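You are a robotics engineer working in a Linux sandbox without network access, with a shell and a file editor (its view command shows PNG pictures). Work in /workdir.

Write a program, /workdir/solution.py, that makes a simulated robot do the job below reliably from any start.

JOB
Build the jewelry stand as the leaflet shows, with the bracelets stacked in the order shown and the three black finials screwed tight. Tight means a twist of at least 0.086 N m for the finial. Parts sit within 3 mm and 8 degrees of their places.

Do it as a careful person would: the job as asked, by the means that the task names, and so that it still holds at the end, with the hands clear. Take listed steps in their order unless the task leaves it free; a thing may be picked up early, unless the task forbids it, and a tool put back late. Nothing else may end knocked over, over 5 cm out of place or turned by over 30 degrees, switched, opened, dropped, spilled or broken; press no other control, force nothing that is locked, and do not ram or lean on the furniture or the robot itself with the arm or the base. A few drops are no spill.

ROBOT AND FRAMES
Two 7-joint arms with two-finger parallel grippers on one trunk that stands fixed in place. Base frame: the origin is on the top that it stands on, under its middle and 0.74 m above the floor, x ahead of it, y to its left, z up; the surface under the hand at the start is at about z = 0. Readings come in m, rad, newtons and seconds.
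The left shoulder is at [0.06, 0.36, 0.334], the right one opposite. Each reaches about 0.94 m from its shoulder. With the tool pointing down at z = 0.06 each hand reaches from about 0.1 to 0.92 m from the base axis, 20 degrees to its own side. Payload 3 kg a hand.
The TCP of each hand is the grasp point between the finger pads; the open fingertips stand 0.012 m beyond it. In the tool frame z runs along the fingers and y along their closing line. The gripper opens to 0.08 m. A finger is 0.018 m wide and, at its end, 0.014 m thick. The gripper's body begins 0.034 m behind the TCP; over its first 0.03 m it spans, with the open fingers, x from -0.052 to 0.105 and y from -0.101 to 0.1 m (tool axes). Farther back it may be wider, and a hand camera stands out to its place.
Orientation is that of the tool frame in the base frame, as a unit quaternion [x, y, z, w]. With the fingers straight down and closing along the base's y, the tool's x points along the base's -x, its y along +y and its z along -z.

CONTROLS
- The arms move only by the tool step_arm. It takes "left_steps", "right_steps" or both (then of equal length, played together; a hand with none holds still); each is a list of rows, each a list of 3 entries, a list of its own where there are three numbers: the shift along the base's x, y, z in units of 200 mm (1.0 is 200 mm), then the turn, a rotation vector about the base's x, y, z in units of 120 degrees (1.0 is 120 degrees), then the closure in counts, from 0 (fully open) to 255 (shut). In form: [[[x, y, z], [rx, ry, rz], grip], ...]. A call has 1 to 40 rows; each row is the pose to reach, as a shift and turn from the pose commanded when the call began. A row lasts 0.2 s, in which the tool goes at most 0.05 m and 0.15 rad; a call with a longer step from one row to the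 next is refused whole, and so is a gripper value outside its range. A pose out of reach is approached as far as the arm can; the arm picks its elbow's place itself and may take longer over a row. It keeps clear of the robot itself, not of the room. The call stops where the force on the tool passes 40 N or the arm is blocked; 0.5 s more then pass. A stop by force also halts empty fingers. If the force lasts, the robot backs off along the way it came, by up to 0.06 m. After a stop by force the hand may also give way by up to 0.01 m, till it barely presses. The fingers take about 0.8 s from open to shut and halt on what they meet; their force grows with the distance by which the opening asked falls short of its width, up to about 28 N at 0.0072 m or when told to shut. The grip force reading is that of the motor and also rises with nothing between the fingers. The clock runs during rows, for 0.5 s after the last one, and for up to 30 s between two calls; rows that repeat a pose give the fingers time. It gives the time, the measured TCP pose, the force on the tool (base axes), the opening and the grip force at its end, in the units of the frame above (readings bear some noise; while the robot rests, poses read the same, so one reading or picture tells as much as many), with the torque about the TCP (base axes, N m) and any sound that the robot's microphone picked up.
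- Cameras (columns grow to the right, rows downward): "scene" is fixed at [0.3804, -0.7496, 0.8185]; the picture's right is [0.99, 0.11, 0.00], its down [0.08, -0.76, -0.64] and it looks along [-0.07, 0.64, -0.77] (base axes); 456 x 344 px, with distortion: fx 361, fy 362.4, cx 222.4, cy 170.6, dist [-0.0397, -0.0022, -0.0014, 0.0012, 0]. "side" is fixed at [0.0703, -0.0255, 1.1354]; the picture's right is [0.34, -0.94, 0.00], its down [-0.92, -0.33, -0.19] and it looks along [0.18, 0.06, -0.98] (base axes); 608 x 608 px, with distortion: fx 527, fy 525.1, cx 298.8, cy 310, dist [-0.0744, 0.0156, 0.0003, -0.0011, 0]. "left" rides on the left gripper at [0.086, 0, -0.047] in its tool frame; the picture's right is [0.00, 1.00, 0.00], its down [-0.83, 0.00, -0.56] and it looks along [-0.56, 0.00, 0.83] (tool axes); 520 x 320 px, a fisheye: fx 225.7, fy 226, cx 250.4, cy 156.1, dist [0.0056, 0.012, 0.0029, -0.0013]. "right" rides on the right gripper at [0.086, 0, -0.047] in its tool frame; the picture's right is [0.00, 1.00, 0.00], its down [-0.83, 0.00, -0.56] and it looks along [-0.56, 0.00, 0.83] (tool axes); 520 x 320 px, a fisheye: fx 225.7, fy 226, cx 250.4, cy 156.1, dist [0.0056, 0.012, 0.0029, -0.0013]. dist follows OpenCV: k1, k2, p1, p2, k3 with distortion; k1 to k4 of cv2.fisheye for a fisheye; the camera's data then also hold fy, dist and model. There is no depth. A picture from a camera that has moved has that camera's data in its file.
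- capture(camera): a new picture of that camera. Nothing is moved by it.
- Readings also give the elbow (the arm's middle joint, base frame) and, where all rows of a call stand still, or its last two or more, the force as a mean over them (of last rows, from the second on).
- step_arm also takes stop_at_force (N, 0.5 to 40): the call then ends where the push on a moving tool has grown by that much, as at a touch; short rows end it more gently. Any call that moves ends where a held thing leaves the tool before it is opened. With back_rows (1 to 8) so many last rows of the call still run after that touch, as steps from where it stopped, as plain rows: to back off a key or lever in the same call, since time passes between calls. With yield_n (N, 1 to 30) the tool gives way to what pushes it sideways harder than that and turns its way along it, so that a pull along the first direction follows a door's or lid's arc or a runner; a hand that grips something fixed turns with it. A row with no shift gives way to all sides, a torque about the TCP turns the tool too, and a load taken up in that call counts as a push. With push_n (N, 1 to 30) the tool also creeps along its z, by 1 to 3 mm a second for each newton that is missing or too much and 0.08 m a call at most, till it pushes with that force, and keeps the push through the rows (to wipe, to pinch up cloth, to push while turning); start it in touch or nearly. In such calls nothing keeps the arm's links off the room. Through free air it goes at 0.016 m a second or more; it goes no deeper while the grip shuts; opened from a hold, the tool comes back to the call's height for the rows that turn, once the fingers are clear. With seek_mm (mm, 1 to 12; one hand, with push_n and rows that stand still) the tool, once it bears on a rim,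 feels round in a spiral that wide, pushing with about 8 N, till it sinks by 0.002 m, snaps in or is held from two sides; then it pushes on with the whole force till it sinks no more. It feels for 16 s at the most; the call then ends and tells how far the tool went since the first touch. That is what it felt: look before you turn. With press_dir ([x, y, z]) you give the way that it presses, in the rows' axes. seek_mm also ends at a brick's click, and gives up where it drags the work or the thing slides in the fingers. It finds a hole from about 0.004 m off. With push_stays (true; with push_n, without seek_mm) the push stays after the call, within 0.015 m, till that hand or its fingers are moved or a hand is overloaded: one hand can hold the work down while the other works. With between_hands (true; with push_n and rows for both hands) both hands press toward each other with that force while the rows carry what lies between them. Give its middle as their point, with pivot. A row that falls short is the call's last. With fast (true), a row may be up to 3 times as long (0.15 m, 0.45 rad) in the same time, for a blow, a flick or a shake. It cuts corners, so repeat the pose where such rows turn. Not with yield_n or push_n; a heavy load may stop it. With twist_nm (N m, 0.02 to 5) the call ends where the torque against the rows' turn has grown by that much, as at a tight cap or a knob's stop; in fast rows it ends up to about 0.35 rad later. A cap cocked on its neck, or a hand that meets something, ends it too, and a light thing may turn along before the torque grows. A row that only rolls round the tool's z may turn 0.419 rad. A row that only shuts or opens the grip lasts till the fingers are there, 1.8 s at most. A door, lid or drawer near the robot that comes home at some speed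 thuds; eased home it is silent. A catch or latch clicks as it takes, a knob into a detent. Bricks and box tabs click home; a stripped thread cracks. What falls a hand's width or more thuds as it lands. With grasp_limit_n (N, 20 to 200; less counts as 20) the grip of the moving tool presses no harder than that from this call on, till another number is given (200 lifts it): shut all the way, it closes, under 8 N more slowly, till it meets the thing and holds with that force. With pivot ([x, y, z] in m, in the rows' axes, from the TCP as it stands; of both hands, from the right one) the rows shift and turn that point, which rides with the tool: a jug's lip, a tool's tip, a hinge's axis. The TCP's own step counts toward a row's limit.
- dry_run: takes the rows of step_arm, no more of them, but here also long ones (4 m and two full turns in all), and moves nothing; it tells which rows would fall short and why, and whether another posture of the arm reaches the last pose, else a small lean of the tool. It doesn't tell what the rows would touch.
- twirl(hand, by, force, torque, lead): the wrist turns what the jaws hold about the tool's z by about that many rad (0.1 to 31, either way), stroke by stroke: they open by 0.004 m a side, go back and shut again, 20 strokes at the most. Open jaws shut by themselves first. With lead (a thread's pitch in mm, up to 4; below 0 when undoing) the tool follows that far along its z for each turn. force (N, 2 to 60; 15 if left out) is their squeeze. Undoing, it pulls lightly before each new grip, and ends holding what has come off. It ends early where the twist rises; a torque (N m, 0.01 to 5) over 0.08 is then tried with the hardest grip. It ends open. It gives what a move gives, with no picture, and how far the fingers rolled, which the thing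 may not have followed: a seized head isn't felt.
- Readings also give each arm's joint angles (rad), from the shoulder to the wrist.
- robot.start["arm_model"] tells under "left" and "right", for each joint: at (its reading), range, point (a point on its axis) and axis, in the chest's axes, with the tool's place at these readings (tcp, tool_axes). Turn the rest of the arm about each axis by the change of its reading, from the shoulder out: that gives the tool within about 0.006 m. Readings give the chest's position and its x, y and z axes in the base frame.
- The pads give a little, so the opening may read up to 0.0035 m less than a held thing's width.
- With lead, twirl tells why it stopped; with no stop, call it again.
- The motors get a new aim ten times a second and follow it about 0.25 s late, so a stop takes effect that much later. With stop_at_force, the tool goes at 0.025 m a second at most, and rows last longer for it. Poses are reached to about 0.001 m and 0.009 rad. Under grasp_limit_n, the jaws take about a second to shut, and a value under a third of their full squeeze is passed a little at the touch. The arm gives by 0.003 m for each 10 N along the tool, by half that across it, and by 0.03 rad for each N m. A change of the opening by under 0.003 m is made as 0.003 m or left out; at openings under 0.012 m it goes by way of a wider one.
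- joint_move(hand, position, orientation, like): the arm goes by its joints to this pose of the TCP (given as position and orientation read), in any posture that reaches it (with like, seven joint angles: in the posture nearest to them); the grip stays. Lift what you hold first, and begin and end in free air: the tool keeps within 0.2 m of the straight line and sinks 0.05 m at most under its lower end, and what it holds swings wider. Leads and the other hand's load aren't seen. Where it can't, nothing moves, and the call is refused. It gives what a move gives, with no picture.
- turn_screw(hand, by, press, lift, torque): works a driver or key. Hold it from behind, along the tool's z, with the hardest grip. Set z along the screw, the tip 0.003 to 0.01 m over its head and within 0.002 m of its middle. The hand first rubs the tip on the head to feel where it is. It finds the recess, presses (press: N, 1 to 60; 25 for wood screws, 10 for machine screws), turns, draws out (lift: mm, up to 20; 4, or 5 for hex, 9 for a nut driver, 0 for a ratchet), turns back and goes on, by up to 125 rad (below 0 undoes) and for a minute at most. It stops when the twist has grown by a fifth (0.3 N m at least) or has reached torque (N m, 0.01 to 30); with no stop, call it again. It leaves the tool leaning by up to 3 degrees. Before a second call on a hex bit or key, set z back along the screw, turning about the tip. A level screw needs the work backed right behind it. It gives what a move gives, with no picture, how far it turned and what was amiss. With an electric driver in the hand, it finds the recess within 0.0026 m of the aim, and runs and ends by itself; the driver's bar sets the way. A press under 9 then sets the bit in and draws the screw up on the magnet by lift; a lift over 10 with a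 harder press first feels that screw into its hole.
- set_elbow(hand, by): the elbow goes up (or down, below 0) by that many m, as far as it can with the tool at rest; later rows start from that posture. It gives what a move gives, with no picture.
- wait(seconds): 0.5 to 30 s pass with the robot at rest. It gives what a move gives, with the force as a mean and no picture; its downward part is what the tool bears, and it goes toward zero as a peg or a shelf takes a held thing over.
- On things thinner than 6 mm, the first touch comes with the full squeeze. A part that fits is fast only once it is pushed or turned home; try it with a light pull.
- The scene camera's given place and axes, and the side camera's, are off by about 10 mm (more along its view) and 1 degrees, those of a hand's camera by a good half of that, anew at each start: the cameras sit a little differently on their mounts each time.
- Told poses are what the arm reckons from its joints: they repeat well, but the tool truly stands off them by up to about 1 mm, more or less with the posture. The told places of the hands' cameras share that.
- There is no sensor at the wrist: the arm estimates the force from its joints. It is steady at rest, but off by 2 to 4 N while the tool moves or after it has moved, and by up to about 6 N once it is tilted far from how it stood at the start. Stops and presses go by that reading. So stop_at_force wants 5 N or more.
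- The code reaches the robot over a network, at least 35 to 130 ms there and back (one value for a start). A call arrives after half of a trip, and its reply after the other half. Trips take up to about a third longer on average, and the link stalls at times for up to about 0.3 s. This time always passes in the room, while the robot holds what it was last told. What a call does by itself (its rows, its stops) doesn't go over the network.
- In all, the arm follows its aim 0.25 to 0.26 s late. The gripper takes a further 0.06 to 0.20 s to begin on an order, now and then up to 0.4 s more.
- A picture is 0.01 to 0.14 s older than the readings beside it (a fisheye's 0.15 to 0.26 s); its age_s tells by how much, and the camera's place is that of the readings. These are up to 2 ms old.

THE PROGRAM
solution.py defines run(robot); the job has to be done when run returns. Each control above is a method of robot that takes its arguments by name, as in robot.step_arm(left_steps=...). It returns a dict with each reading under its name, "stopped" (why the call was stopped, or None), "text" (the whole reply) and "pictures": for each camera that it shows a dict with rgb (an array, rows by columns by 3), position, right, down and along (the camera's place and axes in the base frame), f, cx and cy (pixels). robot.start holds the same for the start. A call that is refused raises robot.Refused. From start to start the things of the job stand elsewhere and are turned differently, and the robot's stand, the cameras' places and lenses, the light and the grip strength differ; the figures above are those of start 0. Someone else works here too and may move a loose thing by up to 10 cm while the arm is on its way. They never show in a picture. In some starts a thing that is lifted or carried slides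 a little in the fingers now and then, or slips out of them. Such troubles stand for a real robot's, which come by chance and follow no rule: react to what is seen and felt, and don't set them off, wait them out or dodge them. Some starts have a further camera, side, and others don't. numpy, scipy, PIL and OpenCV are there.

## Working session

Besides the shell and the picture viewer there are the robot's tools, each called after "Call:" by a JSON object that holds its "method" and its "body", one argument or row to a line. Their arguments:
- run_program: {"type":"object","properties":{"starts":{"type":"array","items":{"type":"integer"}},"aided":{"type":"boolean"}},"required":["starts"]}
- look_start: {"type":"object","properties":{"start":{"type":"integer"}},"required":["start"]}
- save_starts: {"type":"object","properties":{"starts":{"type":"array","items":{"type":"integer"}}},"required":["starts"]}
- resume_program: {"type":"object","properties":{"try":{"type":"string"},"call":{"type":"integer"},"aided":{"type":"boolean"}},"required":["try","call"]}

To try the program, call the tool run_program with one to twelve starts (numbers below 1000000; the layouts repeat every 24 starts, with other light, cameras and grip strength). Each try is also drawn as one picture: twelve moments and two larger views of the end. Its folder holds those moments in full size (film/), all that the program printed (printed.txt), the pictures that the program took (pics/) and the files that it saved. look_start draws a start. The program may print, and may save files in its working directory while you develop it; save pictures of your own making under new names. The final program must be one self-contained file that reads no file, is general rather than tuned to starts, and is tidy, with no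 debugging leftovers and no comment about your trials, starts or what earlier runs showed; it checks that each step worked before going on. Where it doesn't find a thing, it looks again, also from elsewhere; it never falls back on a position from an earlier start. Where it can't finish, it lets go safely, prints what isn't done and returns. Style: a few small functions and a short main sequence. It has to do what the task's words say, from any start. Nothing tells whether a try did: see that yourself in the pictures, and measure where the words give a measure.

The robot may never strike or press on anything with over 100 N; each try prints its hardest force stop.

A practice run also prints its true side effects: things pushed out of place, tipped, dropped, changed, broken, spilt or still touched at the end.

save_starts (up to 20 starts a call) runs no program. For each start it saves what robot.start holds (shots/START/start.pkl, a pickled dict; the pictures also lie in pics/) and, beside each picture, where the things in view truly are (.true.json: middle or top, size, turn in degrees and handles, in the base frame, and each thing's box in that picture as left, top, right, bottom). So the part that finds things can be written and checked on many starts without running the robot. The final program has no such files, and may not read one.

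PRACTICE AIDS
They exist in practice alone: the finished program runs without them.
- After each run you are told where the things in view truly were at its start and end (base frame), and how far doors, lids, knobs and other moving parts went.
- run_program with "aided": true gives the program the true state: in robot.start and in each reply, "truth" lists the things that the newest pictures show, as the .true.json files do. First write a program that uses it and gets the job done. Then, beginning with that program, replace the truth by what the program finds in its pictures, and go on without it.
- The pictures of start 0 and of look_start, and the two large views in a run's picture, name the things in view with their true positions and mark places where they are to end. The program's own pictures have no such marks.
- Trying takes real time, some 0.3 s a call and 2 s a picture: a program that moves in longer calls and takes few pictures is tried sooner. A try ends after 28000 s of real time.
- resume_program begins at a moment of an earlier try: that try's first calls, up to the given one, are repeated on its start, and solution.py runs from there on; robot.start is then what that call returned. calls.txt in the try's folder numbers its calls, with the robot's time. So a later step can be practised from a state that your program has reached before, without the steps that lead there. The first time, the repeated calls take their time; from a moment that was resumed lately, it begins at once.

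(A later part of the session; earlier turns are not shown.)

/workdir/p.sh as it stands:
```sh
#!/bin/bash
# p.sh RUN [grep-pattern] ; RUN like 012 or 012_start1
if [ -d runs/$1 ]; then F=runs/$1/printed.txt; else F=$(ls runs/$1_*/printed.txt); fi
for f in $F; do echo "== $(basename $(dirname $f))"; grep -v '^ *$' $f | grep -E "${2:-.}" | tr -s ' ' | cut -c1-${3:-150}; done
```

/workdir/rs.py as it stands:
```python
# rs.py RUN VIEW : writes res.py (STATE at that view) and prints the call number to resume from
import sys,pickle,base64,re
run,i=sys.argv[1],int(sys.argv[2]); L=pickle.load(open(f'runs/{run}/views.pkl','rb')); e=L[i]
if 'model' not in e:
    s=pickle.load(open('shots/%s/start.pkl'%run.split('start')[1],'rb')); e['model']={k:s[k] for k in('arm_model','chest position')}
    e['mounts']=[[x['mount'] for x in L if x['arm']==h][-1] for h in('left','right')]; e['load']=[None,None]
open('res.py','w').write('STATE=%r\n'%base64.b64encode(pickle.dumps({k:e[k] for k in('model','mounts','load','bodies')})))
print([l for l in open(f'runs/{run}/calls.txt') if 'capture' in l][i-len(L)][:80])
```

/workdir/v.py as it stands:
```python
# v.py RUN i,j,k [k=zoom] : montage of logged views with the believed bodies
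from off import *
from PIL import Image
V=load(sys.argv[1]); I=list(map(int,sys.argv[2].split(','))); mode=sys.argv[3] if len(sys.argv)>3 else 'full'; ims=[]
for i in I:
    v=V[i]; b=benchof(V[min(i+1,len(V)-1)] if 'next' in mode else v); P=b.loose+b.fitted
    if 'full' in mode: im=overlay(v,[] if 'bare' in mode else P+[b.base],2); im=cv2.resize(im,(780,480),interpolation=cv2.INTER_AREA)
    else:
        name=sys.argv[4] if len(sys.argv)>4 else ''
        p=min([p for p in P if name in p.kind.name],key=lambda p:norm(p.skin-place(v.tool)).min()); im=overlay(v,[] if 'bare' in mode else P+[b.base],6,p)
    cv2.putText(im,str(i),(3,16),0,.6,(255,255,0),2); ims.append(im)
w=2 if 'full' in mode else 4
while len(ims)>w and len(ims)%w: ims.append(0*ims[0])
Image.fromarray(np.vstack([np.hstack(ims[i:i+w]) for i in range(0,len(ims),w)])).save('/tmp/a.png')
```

```bash
cd /workdir && ./p.sh 019_start3 . 140 > /tmp/l; awk '/hold v297/{f=1} f' /tmp/l | grep -v -E 'settle|hover|gripped' | sed -n 6,36p; python3 v.py 019_start3 214,215,131,278,302,314 full
```

```text
 screw t1860 -0.01 w22.9 [1.6 0.6 0.7] 
 screw t1871 0.01 w22.7 [2. 1. 1.9] 
 screw t1882 0.01 w22.1 [1.8 0.7 0.2] 
 screw t1892 0.03 w22.9 [2.9 1.7 0. ] 
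 screw t1903 0.02 w22.7 [ 1.6 0.7 -0.1] 
 screw t1914 0.10 w22.1 [ 1.4 1.9 -0.7] 
 screw t1924 0.01 w22.3 [0.1 2.4 0.4] 
 screw t1935 0.01 w22.9 [1.3 2.1 0.4] 
 screw t1946 0.35 w22.3 [1.7 2. 1.6] 
 carrier fit 0.00 [-0. 0. 0. -0. -0. 0.]
Trying again: the seat of the finial is not where it was.
 stock fini 0.46 fini 0.52 fini 0.46
finial right [369.11 -34.25 156.71]
 hold v314 fit 0.59 alt 0.64 w 22.5 [ 4.85 0.17 -1.28 -0.04 23.5 0. ]
 hold v315 fit 0.67 alt 0.65 w 22.3 [-0.59 0.37 0.3 -0.06 -0.06 0.01]
 carrier fit 0.25 [-0.5 1.94 -0.03 0. -0.84 -1.86]
 peck left 17.6 [-0.7 -2.6 1.7] True [-0.05 -0.51 17.56 0.15 -0.27 -0.49]
 peck left 17.4 [ 0.9 -3.1 2.1] True [-0.25 -0.71 17.36 0.15 -0.27 -0.49]
 peck left 17.6 [-0.2 -2.4 1.8] True [ 0.45 -0.36 17.56 0.15 -0.27 -0.49]
 peck left 17.4 [ 0.4 -3.3 1.5] True [ 0.39 -0.06 17.36 0.24 -0.34 -0.51]
 peck left 17.4 [ 1.1 -1. 2.4] True [-0.12 -0.18 17.36 0.24 -0.34 -0.51]
 peck left 17.2 [ 0.2 -1.8 1.2] True [-0.24 -0.33 17.16 0.24 -0.34 -0.51]
 hold v323 fit 0.63 alt 0.70 w 22.3 [-2.02 0.22 1.08 -0.04 5.54 0.01]
 carrier fit 0.46 [ 3. 4.65 -0.98 -0.64 0.84 0.89]
 peck left 17.9 [ 1.6 -3.7 1. ] True [ 0.23 -0.87 17.94 0.1 0.08 -0.21]
 peck left 17.7 [ 1.6 -4. 3.1] True [ 0.44 -0.4 17.75 0.29 -0.21 -0.3 ]
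 peck left 18.0 [ 2.1 -2.9 2.2] True [ 0.62 -0.28 18.05 0.29 -0.21 -0.3 ]
 peck left 17.7 [ 3.1 -3.6 2.6] True [ 0.27 -0.52 17.65 0.27 -0.05 -0.26]
 peck left 18.0 [ 1.4 -2.2 2.6] True [ 0.09 -0.27 17.96 0.38 -0.28 -0.33]
 peck left 17.9 [ 1.6 -1.8 1.3] True [ 0.39 0.34 17.92 0. 0.01 -0.32]
 peck left 18.0 [ 2. -2.4 1.3] True [ 0.47 -0.28 18.02 0. 0.01 -0.32]
```

View /tmp/a.png

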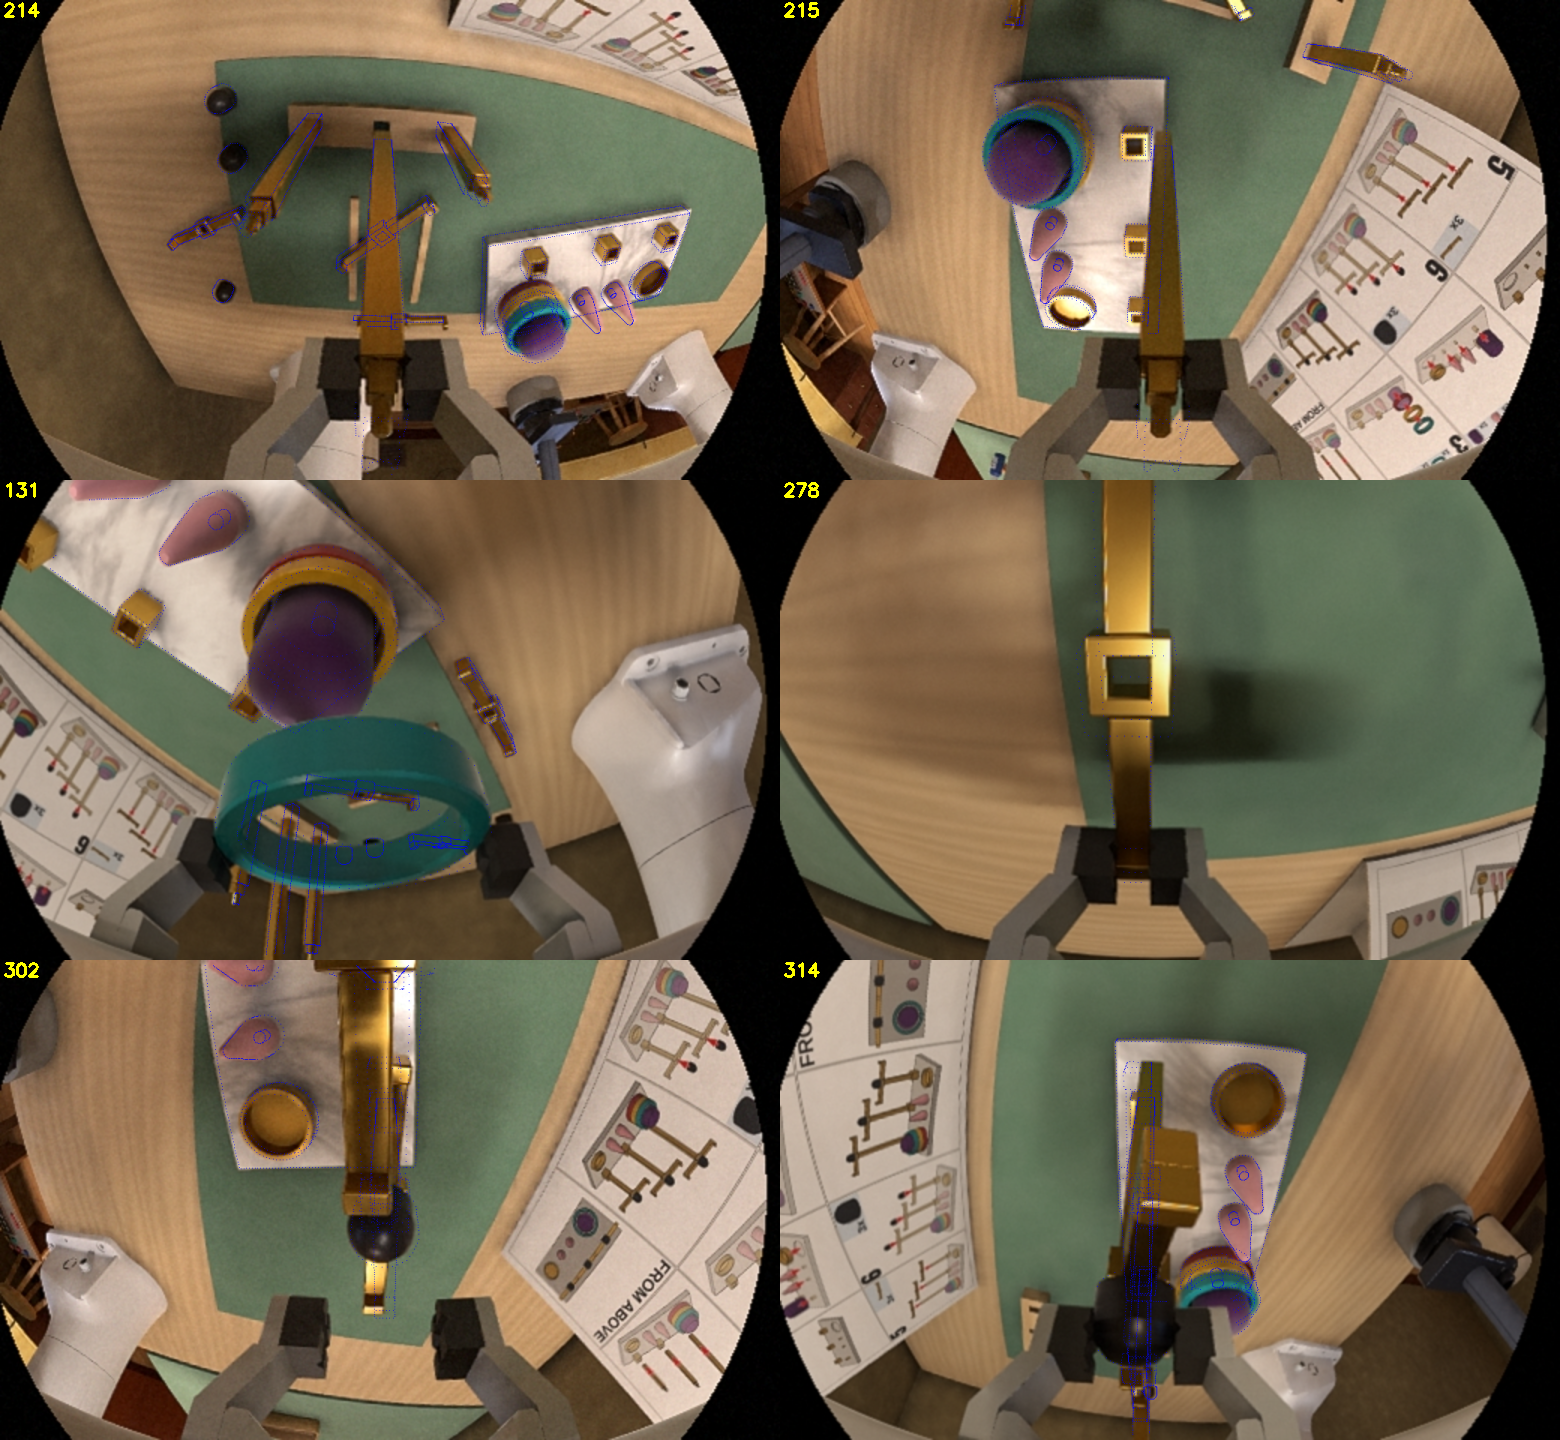

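```bash
cd /workdir && ls && wc -l src/*.py && cat build.sh && cat dev.py && cat e3.py && cat e4.py
```

```text
__pycache__
all3.sh
build.sh
cam.py
dev.py
dims.py
e1.py
e2.py
e3.py
e4.py
ed.py
explib.py
fake.py
fitbase.py
fitbase2.py
fithand.py
fitparts.py
mont.py
off.py
p.sh
pics
res.py
rs.py
runs
shots
solution.py
src
start0
t.py
t1.py
t2.py
t3.py
t4.py
t5.py
t6.py
tab.py
tab.txt
tab2.py
v
v.py
vis0.py
xbase.npy
xleft.npy
   82 src/00_head.py
  150 src/10_shapes.py
   31 src/15_kinds.py
  181 src/20_vision.py
   70 src/30_kin.py
  102 src/40_arm.py
  151 src/50_room.py
  258 src/60_bench.py
  210 src/70_handling.py
   35 src/80_fit.py
  284 src/82_work.py
 1554 total
#!/bin/bash
# build.sh [extra.py]: concatenate modules (and a dev file) into solution.py
cd /workdir; cat src/[0-9]*.py $@ > solution.py; python3 -m py_compile solution.py && wc -l solution.py
# ---- dev wrapper: saves views, logs calls
import pickle,time,traceback
np.set_printoptions(precision=2,suppress=True,linewidth=170)
LOG=[]; TAG=['']; TRUTH=[None]
def _look(self):
    self.call("wait", seconds=0.5); r=self.robot.capture(camera=self.name); p=r["pictures"][self.name]
    TRUTH[0]=r.get('truth')
    q=dict(p); q['rgb']=cv2.imencode('.png',np.uint8(p['rgb']))[1]
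    LOG.append(dict(arm=self.name,picture=q,tool=self.tool,opening=self.opening,mount=self.mount,tag=TAG[0],truth=r.get('truth'),hold=self.hold,mounts=[a.mount for a in B[0].arms],model=MODEL[0],load=[(B[0].loose.index(a.load),a.hold,a.gripped,a.pinch,a.hover) if a.load in B[0].loose else None for a in B[0].arms],joints=[a.joints for a in B[0].arms],bodies=[(getattr(getattr(b,'kind',0),'name','base' if b.shape is BASE else 'mat' if b.shape is MAT else 'leaflet'),b.pose,b in B[0].fitted) for b in [B[0].mat,B[0].base]+B[0].leaflets+B[0].loose+B[0].fitted if b]))
    v=View(self,p,self.tool,self.opening); v.index=len(LOG)-1
    return v
Arm.look=_look; B=[]
_init=Bench.__init__
MODEL=[0]
def _i(self,robot): MODEL[0]={k:robot.start[k] for k in('arm_model','chest position')}; _init(self,robot); B.append(self)
Bench.__init__=_i
_swing=Arm.swing
def _s(self,q):
    a=self.joints
    try: _swing(self,q)
    except Trouble: print('!!swing',self.name,a,q,B[0].other(self).joints); raise
Arm.swing=_s
_call=Arm.call
def _c(self,control,**k):
    r=_call(self,control,**k); t=said(r)
    if any(w in t for w in('thud','crack','sound','heard','out of reach','left the','40 N','blocked','slip')): print('  ##',self.name,control,'t%.0f v%d'%(r['time_s'],len(LOG)),t)
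    return r
Arm.call=_c
def wrap(main):
    def run(robot):
        t=time.time()
        try: main(robot)
        except Exception: print(traceback.format_exc())
        pickle.dump(LOG,open('views.pkl','wb')); print('real %.0f s cpu %.0f s views %d'%(time.time()-t,time.process_time(),len(LOG))); print(' '*3000)
    return run
def restore(robot):
    """rebuild the bench from STATE (see rs.py)"""
    import base64
    e=pickle.loads(base64.b64decode(STATE)); st=dict(robot.wait(seconds=0.5)); st.update(e['model'])
    st['pictures']={h:dict(right=X,down=Y,along=Z,position=X) for h in('left','right')}
    class R: pass
    r=R(); r.start=st; b=Bench(r)
    for a,m in zip(b.arms,e['mounts']): a.robot=robot; a.mount=m; a.closure=int(255*(1-min(1,a.opening/WIDE)))
    for n,pose,f in e['bodies']:
        if n=='mat': b.mat=Body(MAT,pose)
        elif n=='leaflet': b.leaflets.append(Body(LEAFLET,pose))
        elif n=='base': b.base=Body(BASE,pose)
        else: (b.fitted if f else b.loose).append(Part(KINDS[n],pose))
    for a,l in zip(b.arms,e['load']):
        if l: a.load=b.loose[l[0]]; a.hold,a.gripped,a.pinch,a.hover=l[1:]; a.closure=255
    return b
def said(r): return ' | '.join(l for l in r['text'].split('\n') if not l.startswith(('left_','right_','time_s','chest')))[:400]
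def tr(f=lambda t:True):
    T=TRUTH[0] or []; T=T if isinstance(T,list) else T['things']
    return ' '.join('%s(%d,%d,%d y%d t%d)'%(t['name'].split()[-1],*np.round(np.array(t['centre'])*1000),t['yaw'],t['tilt']) for t in T if f(t))
@wrap
def run(robot):
    bench=Bench(robot); TAG[0]='cal'; get_bearings(bench)
    for seats in leaflet(bench):
        TAG[0]=seats[0].kind.name; fill(bench,seats)
    for a in bench.arms: make_way(bench,a)
    print('DONE')
@wrap
def run(robot):
    bench=Bench(robot); arm=bench.arms[0]; out=[]
    arm.slide(shift(.42,.36,.33)@downward(0),.04)
    for i in range(140):
        az=CHANCE.uniform(-1,.5); yaw=az+CHANCE.uniform(-2.6,2.6); pitch=CHANCE.choice(PITCHES); d=np.array([np.cos(az),np.sin(az),0])
        if np.cos(yaw-az)*pitch<0 and i%4: pitch=-pitch
        P=[shift(np.array([.06,.36,z])+r*d)@downward(yaw,pitch) for r,z in [(.36,.25)]+[(r,.025) for r in np.linspace(.33,.10,39)]]
        rows=[[(s[:3]/.2).tolist(),(s[3:]/(120*DEG)).tolist(),100] for s in (step_between(arm.tool,p) for p in P)]
        r=robot.dry_run(left_steps=rows); out.append((arm.joints,P,r['text'],yaw-az,pitch))
    pickle.dump(out,open('dry.pkl','wb'))
```

```bash
cd /workdir && cat src/00_head.py src/10_shapes.py src/15_kinds.py
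```

```text
"""Builds the jewelry stand as its leaflet shows, guided by the two hand cameras."""
from dataclasses import dataclass
from itertools import product

import cv2
import numpy as np
from scipy.optimize import linear_sum_assignment
from scipy.sparse.csgraph import dijkstra
from scipy.spatial import ConvexHull, cKDTree
from scipy.spatial.transform import Rotation

MM, DEG = 0.001, np.pi / 180
X, Y, Z = np.eye(3)
CHANCE = np.random.default_rng(0)


class Trouble(Exception):
    """A step did not work out."""


# ------------------------------------------------------------------ poses (4 x 4 matrices)

def shift(*xyz):
    pose = np.eye(4)
    pose[:3, 3] = np.ravel(xyz)
    return pose


def turn(rotvec):
    pose = np.eye(4)
    pose[:3, :3] = cv2.Rodrigues(np.asarray(rotvec, float))[0]
    return pose


def inv(pose):
    return np.linalg.inv(pose)


def place(pose):
    return pose[..., :3, 3]


def carried(pose, points):
    return points @ pose[:3, :3].T + pose[:3, 3]


def turn_between(a, b):
    return Rotation.from_matrix(b[:3, :3] @ a[:3, :3].T).as_rotvec()


def nudged(pose, step):
    """The pose shifted by step[:3] and turned about its own origin by step[3:]."""
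    out = turn(step[3:]) @ pose
    out[:3, 3] = place(pose) + step[:3]
    return out


def step_between(a, b):
    return np.r_[place(b) - place(a), turn_between(a, b)]


def norm(v):
    return np.linalg.norm(v, axis=-1)


def unit(v):
    return v / (norm(v)[..., None] + 1e-12)


def heading(pose):
    return np.arctan2(pose[1, 0], pose[0, 0])


def lean(pose):
    return np.arccos(np.clip(pose[2, 2], -1, 1))


def downward(yaw, pitch=0.0):
    """The tool pointing down; a positive pitch raises its camera's side."""
    return turn(yaw * Z) @ turn((np.pi + pitch) * Y)


# ------------------------------------------------------------------ shapes (drawn in mm)

class Solid:
    """A convex piece: its faces, points along its edges and points on its skin."""

    def __init__(self, corners, step):
        corners = np.asarray(corners, float) * MM
        hull = ConvexHull(corners)
        normals, edges, skin = hull.equations[:, :3], [], []
        for face, triangle in enumerate(hull.simplices):
            for k, neighbour in enumerate(hull.neighbors[face]):
                if neighbour > face and normals[face] @ normals[neighbour] < 0.99999:
                    a, b = corners[np.delete(triangle, k)]
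                    count = max(1, int(norm(b - a) / step))
                    edges += [[a + (b - a) * (i + 0.5) / count, b - a, normals[face], normals[neighbour]]
                              for i in range(count)]
            count = int(norm(np.ptp(corners[triangle], axis=0)) / (2 * step)) + 1
            mix = [(i, j, count - i - j) for i in range(count + 1) for j in range(count + 1 - i)]
            skin.append(np.array(mix) / count @ corners[triangle])
        skin = np.concatenate([corners] + skin)
        self.skin = skin[np.unique((skin / (1.5 * step)).round(), axis=0, return_index=True)[1]]
        self.faces = hull.equations[np.unique(hull.equations.round(6), axis=0, return_index=True)[1]]
        self.edges, self.middle = np.array(edges), corners.mean(0)
        self.radius, self.bounds = norm(corners - self.middle).max(), (corners.min(0), corners.max(0))

    def hides(self, eye, points, beyond=1.0):
        """Which rays from the eye, drawn out by the factor beyond, pass through the piece."""
        hit = norm(np.cross(unit(points - eye), self.middle - eye)) < self.radius
        slopes = (points[hit] - eye) @ self.faces[:, :3].T + 1e-12
        meets = -(self.faces[:, :3] @ eye + self.faces[:, 3] + 0.1 * MM) / slopes
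        hit[hit] = (np.where(slopes < 0, meets, 0).max(1)
                    < np.where(slopes > 0, meets, beyond).min(1, initial=beyond))
        return hit


class Shape:
    """Convex pieces of one colour and the rims on them. Where the pieces are fused, only the rims show."""

    def __init__(self, colour, pieces, rims=(), step=1.5, fused=False):
        self.colour = colour
        self.solids, rims = ([Solid(corners, step * MM) for corners in group] for group in (pieces, rims))
        self.edges = np.concatenate([s.edges for s in (rims if fused else self.solids + rims)])
        self.skin = np.concatenate([s.skin for s in self.solids])
        self.middle = (self.skin.min(0) + self.skin.max(0)) / 2
        self.radius = norm(self.skin - self.middle).max()

    def hides(self, eye, points, beyond=1.0):
        hit = norm(np.cross(unit(points - eye), self.middle - eye)) < self.radius
        if hit.any():
            hit[hit] = np.any([s.hides(eye, points[hit], beyond) for s in self.solids], axis=0)
        return hit

    def edges_seen(self, eye, outline_only):
        """Points on the edges that show from the eye, with the directions along and out of them."""
        points, along, left, right = self.edges.transpose(1, 0, 2)
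        facing = [((eye - points) * normal).sum(1) > 0 for normal in (left, right)]
        crease = facing[0] & facing[1] & ((left * right).sum(1) < 0.5)
        shown = (facing[0] != facing[1]) | (crease & (not outline_only))
        points, along = points[shown], along[shown]
        out = unit(np.cross(along, points - eye))
        out *= np.where((out * (left + right)[shown]).sum(1) < 0, -1, 1)[:, None]
        hidden = self.hides(eye, points + 0.5 * MM * out, 9.0) if outline_only else self.hides(eye, points)
        return points[~hidden], along[~hidden], out[~hidden]


def block(length, width, low, high, x=0, y=0):
    return list(product((x - length / 2, x + length / 2), (y - width / 2, y + width / 2), (low, high)))


def lathed(profile, x=0, y=0, angles=np.arange(32) * np.pi / 16):
    return [(x + r * np.cos(a), y + r * np.sin(a), z) for r, z in profile for a in angles]


def square_rim(width, z, x=0, y=0):
    return block(width, width, z, z + 0.02, x, y)


def round_rim(radius, z, x=0, y=0):
    return lathed([(radius, z), (radius, z + 0.02)], x, y)


def bracelet_shape(colour):
    section = [(31.7, 0), (37.2, 0), (38, 0.9), (38, 15.1), (37.2, 16), (31.7, 16)]
    return Shape(colour, [lathed(section, angles=np.array([k, k + 1]) * np.pi / 16) for k in range(32)],
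                 [lathed(section), round_rim(31.7, 0), round_rim(31.7, 16)], step=3, fused=True)


def post_shape(length):
    return Shape("brass", [block(12, 12, 0, length - 19), block(8, 8, length - 19, length - 9.5),
                           lathed([(2.6, length - 9.5), (2.6, length)], angles=np.arange(12) * np.pi / 6)])


ROUND = 24
MAT_TOP, MARBLE_TOP = 6, 18
SOCKETS = {"tall": (-90, 48), "medium": (0, 48), "short": (90, 48)}
POST_LENGTHS = {"tall": 210, "medium": 170, "short": 130}
COLUMN_PEG, CONE_PEGS, RECESS = (-88, -26), [(-12, -32), (36, -32)], (98, -28)
BRACELET_ORDER = ["red", "yellow", "teal"]
HOLDER_SLOTS = [(85, 200), (85, 255), (85, 310)]

SLAB = Shape("marble", [block(276, 140, 0, MARBLE_TOP)], step=4)
FITTINGS = ([block(21, 21, MARBLE_TOP, 40, *at) for at in SOCKETS.values()]
            + [lathed([(6, MARBLE_TOP), (6, 34.5)], *COLUMN_PEG)]
            + [lathed([(4, MARBLE_TOP), (4, 28)], *at) for at in CONE_PEGS])
BASE = Shape("marble", [block(276, 140, 0, MARBLE_TOP)] + FITTINGS, step=2.5,
             rims=[square_rim(13, 40, *at) for at in SOCKETS.values()] + [round_rim(28.3, MARBLE_TOP, *RECESS)])
COLUMN = Shape("purple", [lathed([(27, 0), (27, 58), (24.7, 66), (20.3, 70), (15, 72)])], step=3)
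CONE = Shape("pink", [lathed([(14, 0), (14, 14), (4.1, 56), (2, 58)])])
CUP = Shape("brass", [lathed([(25.8, 0), (27, 1.2), (27, 18)])], [round_rim(23.4, 18)], step=2.5)
BRACELETS = {colour: bracelet_shape(colour) for colour in BRACELET_ORDER}
POSTS = {size: post_shape(length) for size, length in POST_LENGTHS.items()}
BAR = Shape("brass", [block(18, 18, 0, 10)] + [block(47, 9.4, 0, 10, x) for x in (-32.5, 32.5)]
            + [block(6, 9.4, 10, 18, x) for x in (-53, 53)], [square_rim(9.4, 10)])
FINIAL = Shape("black", [lathed([(11.9, 0), (11.9, 13.5), (10, 18.5), (6.8, 21.5), (3.5, 23)])])

# The work place, drawn from the middle of the mat: post holder, two rails and the walls.
MAT = Shape("mat", [block(280, 800, 0, MAT_TOP)], step=4)
RACKS = Shape("wood", [block(33, 148, MAT_TOP, 24, 85, 255)]
              + [block(130, 8, MAT_TOP, 14, -50, y) for y in (205, 275)], step=2)
WALLS = Shape("wall", [block(1000, 10, 0, 900, -100, 650), block(10, 1300, 0, 900, 370)], step=12)
LEAFLET = Shape("marble", [[(x, y, z) for x, z in ((0, 5), (3, 3), (145, 265), (148, 263)) for y in (-210, 210)]],
                step=4)

# The robot's fixed parts: the feet of its arms and the camera mast between them.
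FEET = Shape("robot", [lathed([(74, 0), (74, 30), (58, 140), (58, 260)], 60, y)
                       + block(170, 170, 0, 30, -10, y) for y in (-360, 360)]
             + [lathed([(50, 0), (50, 60)], 30), block(130, 50, 60, 130, 20),
                block(60, 60, 130, 131, 0) + block(60, 60, 900, 901, -250)], step=6)
FINGER = Shape("robot", [block(21, 17, -7, 13.5, 0, 7), block(21, 12, -8, -7, 0, 10) + block(24, 25, -36, -20, 0, 15)])
PALM = Shape("robot", [block(50, 210, -35, -33) + block(66, 210, -100, -60)], step=10)


@dataclass(eq=False)
class Body:
    shape: Shape
    pose: np.ndarray

    @property
    def middle(self):
        return carried(self.pose, self.shape.middle)

    @property
    def skin(self):
        return carried(self.pose, self.shape.skin)

    def hides(self, eye, points):
        back = inv(self.pose)
        return self.shape.hides(carried(back, eye), carried(back, points))


@dataclass(eq=False)
class Kind:
    """A sort of part. Heights are in mm over its foot."""
    name: str
    shape: Shape
    count: int
    width: float  # between the pads
    grip: float  # height at which it is held
    entry: float  # height over its seat at which it first meets it
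    snug: float  # height over its seat from which on it must be in line with it
    turns: int = ROUND  # the ways round in which it fits its seat
    askew: float = 12  # degrees that it may lean when taken and still be fitted straight away
    thread: float = 0  # how far it is screwed down


KINDS = {kind.name: kind for kind in [
    Kind("column", COLUMN, 1, 54, 46, 17, 17),
    Kind("cone", CONE, 2, 28, 25.5, 10, 10),
    Kind("cup", CUP, 1, 54, 21.5, 6, 6),
    *(Kind(f"{colour} bracelet", BRACELETS[colour], 1, 76, 21, 72, 6) for colour in BRACELET_ORDER),
    *(Kind(f"{size} post", POSTS[size], 1, 12, length - 30, 22, 22, 4) for size, length in POST_LENGTHS.items()),
    Kind("bar", BAR, 3, 18, 13.5, 19, 10, 2, askew=0.5),
    Kind("finial", FINIAL, 3, 23.8, 19.5, 9, 9, askew=0.5, thread=4.8)]}


class Part(Body):
    def __init__(self, kind, pose):
        super().__init__(kind.shape, pose)
        self.kind, self.moves = kind, 0
```

```bash
cd /workdir && cat src/82_work.py
```

```text
# ------------------------------------------------------------------ the moves

TIGHT = 0.086  # N m
UNITS = np.array([MM] * 3 + [DEG] * 3)


def fit_hold(arm, views):
    """Fit how the held part sits in the fingers, also where it has slid in them."""
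    part, fits = arm.load, []
    if arm.opening < arm.pinch - 5 * MM:
        arm.load = None
        raise Trouble(f"the {part.kind.name} slipped out of the fingers")
    index = views[0].index
    views = [View(arm, view.picture, np.eye(4), view.opening) for view in views]
    for swung in (None, 0, 10, -10, 25, -25):
        body = Body(part.shape, turn((swung or 0) * DEG * Y) @ arm.gripped)
        if swung is not None:
            refine(body, views, [5, 0.3, 8, 0.3, 8, 0.3], (14, 9, 5), (4, 3), axes=np.eye(4))
        gripped = body.pose
        fit = refine(body, views, [1.5, 0.5, 1.5, 0.4, 1.5, 0.3], (), (5, 3, 2, 1.5), axes=np.eye(4))
        fits.append((fit - 0.08 * (swung is not None), gripped, body.pose))
    old = arm.gripped
    fit, arm.gripped, arm.hold = max(fits, key=lambda f: f[0])
    part.pose = arm.tool @ arm.hold
    print("  hold v%d fit %.2f alt %.2f w %.1f" % (index, fits[0][0], max(f[0] for f in fits[1:]), arm.opening / MM), step_between(old, arm.hold) / UNITS, "SLID" * int(fit > fits[0][0]))


def hover_over(bench, arm, part, posture, opening):
    """Go to a posture over a loose part and make sure that it has not been moved meanwhile."""
    arm.grip(opening)
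    Room(bench, arm).travel(posture)
    seen, others = Body(part.shape, part.pose), bench.besides(part)
    view = arm.look()
    fit = refine(seen, [view], [1, 1, 0.1, 0.1, 0.1, 0.1], (), (2, 2, 1.5), others)
    print("  hover v%d fit %.2f col %.2f" % (view.index, fit, coloured(part.skin, part.shape.colour, [view], others)), (seen.middle - part.middle) / MM, "pitch %.0f" % (np.arcsin(arm.tool[2, 0]) / DEG))
    if fit < 0.25:
        raise Trouble(f"the {part.kind.name} has moved")


def take(bench, arm, part, seat):
    """Pick a loose part up. Tells whether it is held so that it can go straight to its seat."""
    room = Room(bench, arm, part)
    plan = plan_take(room, part, seat, False)[1] or plan_take(room, part, seat, True)[1]
    if plan is None:
        raise Trouble(f"the {part.kind.name} cannot be gripped where it lies")
    grasp, posture, direct = plan
    hover_over(bench, arm, part, posture, grasp.opening)
    touched = arm.slide(grasp.tool, 4 * MM, stop_at_force=12)["stopped"]
    if norm(place(arm.tool) - place(grasp.tool)) > (3 if touched or direct else 7) * MM:
        raise Trouble(f"the fingers met something on their way down to the {part.kind.name}")
    arm.grip(0)
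    print("  gripped", step_between(grasp.tool, arm.tool) / UNITS, arm.force, arm.opening, direct)
    arm.pinch = arm.opening
    if not 6 * MM < arm.pinch < grasp.opening - 2 * MM:
        raise Trouble(f"the fingers missed the {part.kind.name}")
    arm.load, arm.hold = part, inv(arm.tool) @ grasp.tool @ grasp.hold
    arm.gripped = arm.hold
    arm.slide(grasp.hover, 6 * MM, stop_at_force=15)
    fit_hold(arm, [arm.look()])
    return direct


def let_go(arm):
    """Open the fingers if they are shut, and go back to where the hand last hovered."""
    arm.load = None
    if arm.closure == 255:
        arm.grip(min(WIDE, arm.opening + 0.011))
    arm.slide(arm.hover, 8 * MM)


def set_down(bench, arm, seat):
    """Put the held part down on a free spot, from where it can be taken better."""
    part, room = arm.load, Room(bench, arm)
    pose, posture = plan_rest(room, part.kind, arm.hold, seat)
    tool = pose @ inv(arm.hold)
    room.travel(posture)
    fit_hold(arm, [arm.look()])
    r = arm.slide(shift(-MM * Z) @ tool, 2 * MM, stop_at_force=7)
    print("  set down", part.middle / MM, "lean %.0f" % (lean(part.pose) / DEG), (arm.tool - tool)[2, 3] / MM, r["stopped"] and r["stopped"][:30])
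    let_go(arm)
    part.moves += 1
    if lean(part.pose) < 0.6:
        part.pose = bench.upright(part)


def tip_over(bench, arm, bar):
    """Push a bar that lies on its side or back on by a quarter turn, if it has room for that."""
    push = unit(np.cross(bar.pose[:3, 0], Z))
    push *= -1 if push @ bar.pose[:3, 2] > 0 else 1
    room, ground = Room(bench, arm, bar), bench.ground(bar.middle)
    fallen = Body(BAR, shift(0.02 * push) @ bar.pose)
    if np.ptp(bench.ground(np.r_[bar.skin, fallen.skin])) or min(map(room.body_gap, (bar, fallen))) < 5 * MM:
        return False
    hub = carried(bar.pose, BAR.solids[0].skin)
    start = np.r_[hub.mean(0)[:2], ground + 0.0225] + (0.022 + ((hub - hub.mean(0)) @ push).min()) * push
    stroke = shift(0.018 * push + 0.008 * Z)

    def price(tool):
        cost, posture = approach(room, tool, shift(0.055 * Z) @ tool, 0.05)
        return (cost, (tool, posture)) if room.hand_gap(stroke @ tool, 0.05) > 3 * MM else RULED_OUT

    plan = cheapest([(0, shift(start) @ downward(heading(bar.pose) + k * np.pi)) for k in range(2)], price)[1]
    if plan:
        hover_over(bench, arm, bar, plan[1], 0.05)
        if not arm.slide(plan[0], 4 * MM, stop_at_force=12)["stopped"]:
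            arm.slide(stroke @ plan[0], 2 * MM)
            bar.pose = shift(0.016 * push) @ bench.upright(bar)
        let_go(arm)
    return bool(plan)


def lower(arm, goal, pace):
    """Bring the held part in line with a pose, and then down to it or till it touches."""
    step = step_between(arm.load.pose, goal)
    if norm(step[3:]) > 0.8 * DEG:
        step = step_between(arm.tool, goal @ inv(arm.hold))
    else:
        step[3:] = 0
    lined_up = int(max(norm(step[:2]) / 0.005, norm(step[3:]) / 0.04)) + 1
    down = min(40 - lined_up, int(abs(step[2]) / pace) + 1)
    steps = [step * [1, 1, 0, 1, 1, 1] * k / lined_up for k in range(1, lined_up)]
    return arm.steps(steps + [step * [1, 1, (k + 1) / down, 1, 1, 1] for k in range(down)], stop_at_force=7)


def seen_carrier(bench, seat, views):
    """The pose of a seat's carrier as these views have it, which cancels the errors of arm and camera."""
    carrier = Body(seat.carrier.shape, seat.carrier.pose)
    doubt = [2, 2, 1, 0.01, 0.01, 0.2] if carrier.shape is BASE else [2, 2, 1, 0.7, 0.7, 2]
    fit = refine(carrier, views, doubt, (), (6, 4, 3, 2, 1.5), bench.besides(seat.carrier))
    print("  carrier fit %.2f" % fit, step_between(seat.home, carrier.pose @ inv(seat.carrier.pose) @ seat.home) / UNITS)
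    if fit < 0.2:
        raise Trouble(f"the seat of the {seat.kind.name} is not where it was")
    return carrier.pose


def take_aim(bench, arm, seat):
    """Hover over a seat and view it from both sides of the held part. Gives the pose that the part must reach."""
    room, views = Room(bench, arm), []
    plan = plan_seat(room, seat.kind, arm.hold, seat)[1]
    if plan is None:
        return None
    room.travel(plan[1])
    for side in (1, -1):
        for aside, down in ((20, 12), (20, 0), (10, 0), (0, 0)):
            tool = shift(-down * MM * Z) @ arm.hover @ shift(side * aside * MM * Y)
            if room.gap(arm.linkage.followed(arm.joints, tool, 2)[-1]) > 6 * MM:
                break
        arm.slide(tool, 0.01)
        views.append(arm.look())
    fit_hold(arm, views)
    return seen_carrier(bench, seat, views) @ inv(seat.carrier.pose) @ plan[0]


def peck(arm, seat, goal):
    """Lower the held part to a pose. Tells whether it went in; if not, it is lifted off again."""
    kind = seat.kind
    depth = kind.snug - kind.thread

    def left():
        return (arm.load.pose - goal)[2, 3] / MM

    lower(arm, shift((depth + 4) * MM * Z) @ goal, 3 * MM)
    r = lower(arm, shift(-4 * MM * (not seat.short) * Z) @ goal, 1.2 * MM)
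    print("  peck left %.1f" % left(), arm.force, bool(r["stopped"]), step_between(goal, arm.load.pose) / UNITS)
    arm.look()
    if left() < depth / 2:
        return True
    arm.slide(shift((8 + max(0, depth - left())) * MM * Z) @ arm.tool, 3 * MM)
    return False


def put_in(bench, arm, seat):
    """Bring the held part into its seat, feeling round for it if need be. Tells whether that could be done."""
    for ring in (1, 2, 1.5):
        goal = take_aim(bench, arm, seat)
        if goal is None:
            return False
        lower(arm, shift((seat.kind.entry + 10 - seat.short) * MM * Z) @ goal, 3 * MM)
        round_about = [turn(angle * Z)[:3, 0] for angle in np.arange(0, 6, 1.26 / ring)]
        for aside in [0 * X] + round_about:
            if peck(arm, seat, shift(ring * MM * aside) @ goal):
                arm.hover = shift((arm.hover - arm.tool)[2, 3] * Z) @ arm.tool
                return True
        arm.slide(arm.hover, 5 * MM)
    raise Trouble(f"the {seat.kind.name} does not go in")


def screw_tight(bench, arm):
    """Turn the finial in short strokes, which keep the fingers off the next bar, till it bears the twist."""
    finial, arm.load, wide = arm.load, None, arm.opening + 7 * MM
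    pitch = np.arcsin(arm.tool[2, 0]) * (abs(arm.tool[2, 0]) > 0.1)
    middle = downward(heading(arm.tool) + np.pi, pitch)
    middle[:3, 3] = place(finial.pose) + (finial.kind.grip * MM - DEEPER) * Z
    stroke = widest_stroke(Room(bench, arm, finial), arm.joints, shift(DEEPER * Z) @ middle) or 0.6
    angles = np.r_[np.linspace(0, stroke, int(stroke / (0.14 if pitch else 0.38)) + 2), stroke]
    count = 20 // len(angles)
    strokes = [np.r_[0, 0, 0, angle * Z] for angle in np.r_[angles, stroke - angles]] * count
    arm.grip(wide)
    arm.slide(nudged(middle, np.r_[0, 0, 0, -stroke / 2 * Z]))
    for _ in range(int(60 / stroke / count)):
        r = arm.steps(strokes, ([wide] * len(angles) + [0] * len(angles)) * count)
        held = arm.twist
        w = arm.opening
        arm.grip(wide)
        twist = held - arm.twist
        print("  screw t%.0f %.2f w%.1f" % (r["time_s"], twist, w / MM), arm.force, said(r)[66:])
        if twist > 1.2 * TIGHT:
            break
    arm.slide(middle)
    return twist > 1.2 * TIGHT


def seated(bench, seat, part, views):
    """Whether the views show the part in its place."""
    others = bench.besides(part)
    home = seen_carrier(bench, seat, views) @ inv(seat.carrier.pose) @ seat.home
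    seen = Body(part.shape, home)
    fit = refine(seen, views, [3, 3, 0.7, 1, 1, 5], (), (6, 4, 3, 2, 1.5), others)
    print("  seated v%d fit %.2f" % (views[0].index, fit), step_between(home, seen.pose) / UNITS, tr(lambda t: norm(t["centre"] - seen.middle) < 0.009))
    return True


def advance(bench, seat):
    """Bring a part to a seat, or into a better position for that. Tells whether the seat is filled."""
    kind, direct = seat.kind, True
    arm = next((arm for arm in bench.arms if arm.load), None)
    if arm is None:
        parts = [part for part in bench.loose if part.kind is kind]
        choice = choose(bench, parts, seat) or choose(bench, parts, seat, cramped=True)
        if choice is None:
            raise Trouble(f"no {kind.name} is in sight and within reach")
        arm, part, _ = choice
        print(kind.name, arm.name, part.middle / MM)
        make_way(bench, arm)
        inspect(bench, arm, part)
        if kind.name == "bar" and lean(part.pose) > 1.2 and tip_over(bench, arm, part):
            return False
        direct = take(bench, arm, part, seat)
    part = arm.load
    make_way(bench, arm)
    if not (direct and put_in(bench, arm, seat)):
        set_down(bench, arm, seat)
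        return False
    if kind.thread and not screw_tight(bench, arm):
        raise Trouble("the finial does not come tight")
    let_go(arm)
    part.pose = seat.home
    if not seated(bench, seat, part, [arm.look()]):
        raise Trouble(f"the {kind.name} does not sit in its place")
    bench.loose.remove(part)
    bench.fitted.append(part)
    return True


def recover(bench):
    """Get the hands clear, and find the loose parts anew."""
    for arm in bench.arms:
        if arm.load:
            arm.slide(arm.hover, 4 * MM)
        else:
            let_go(arm)
    take_stock(bench, look_around(bench))


def fill(bench, seats):
    """Fill the seats of one step; one that gives trouble waits till the others have had their turn."""
    bench.whim, troubled = 0, False
    for _ in range(8 + 3 * len(seats)):
        try:
            if troubled:
                recover(bench)
            troubled = False
            if advance(bench, seats[0]):
                seats.pop(0)
        except Trouble as trouble:
            print(f"Trying again: {trouble}.")
            bench.whim, troubled = bench.whim + 0.7, True
            if not any(arm.load for arm in bench.arms):
                seats.append(seats.pop(0))
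        if not seats:
            return
    raise Trouble(f"the {seats[0].kind.name} could not be fitted")
```

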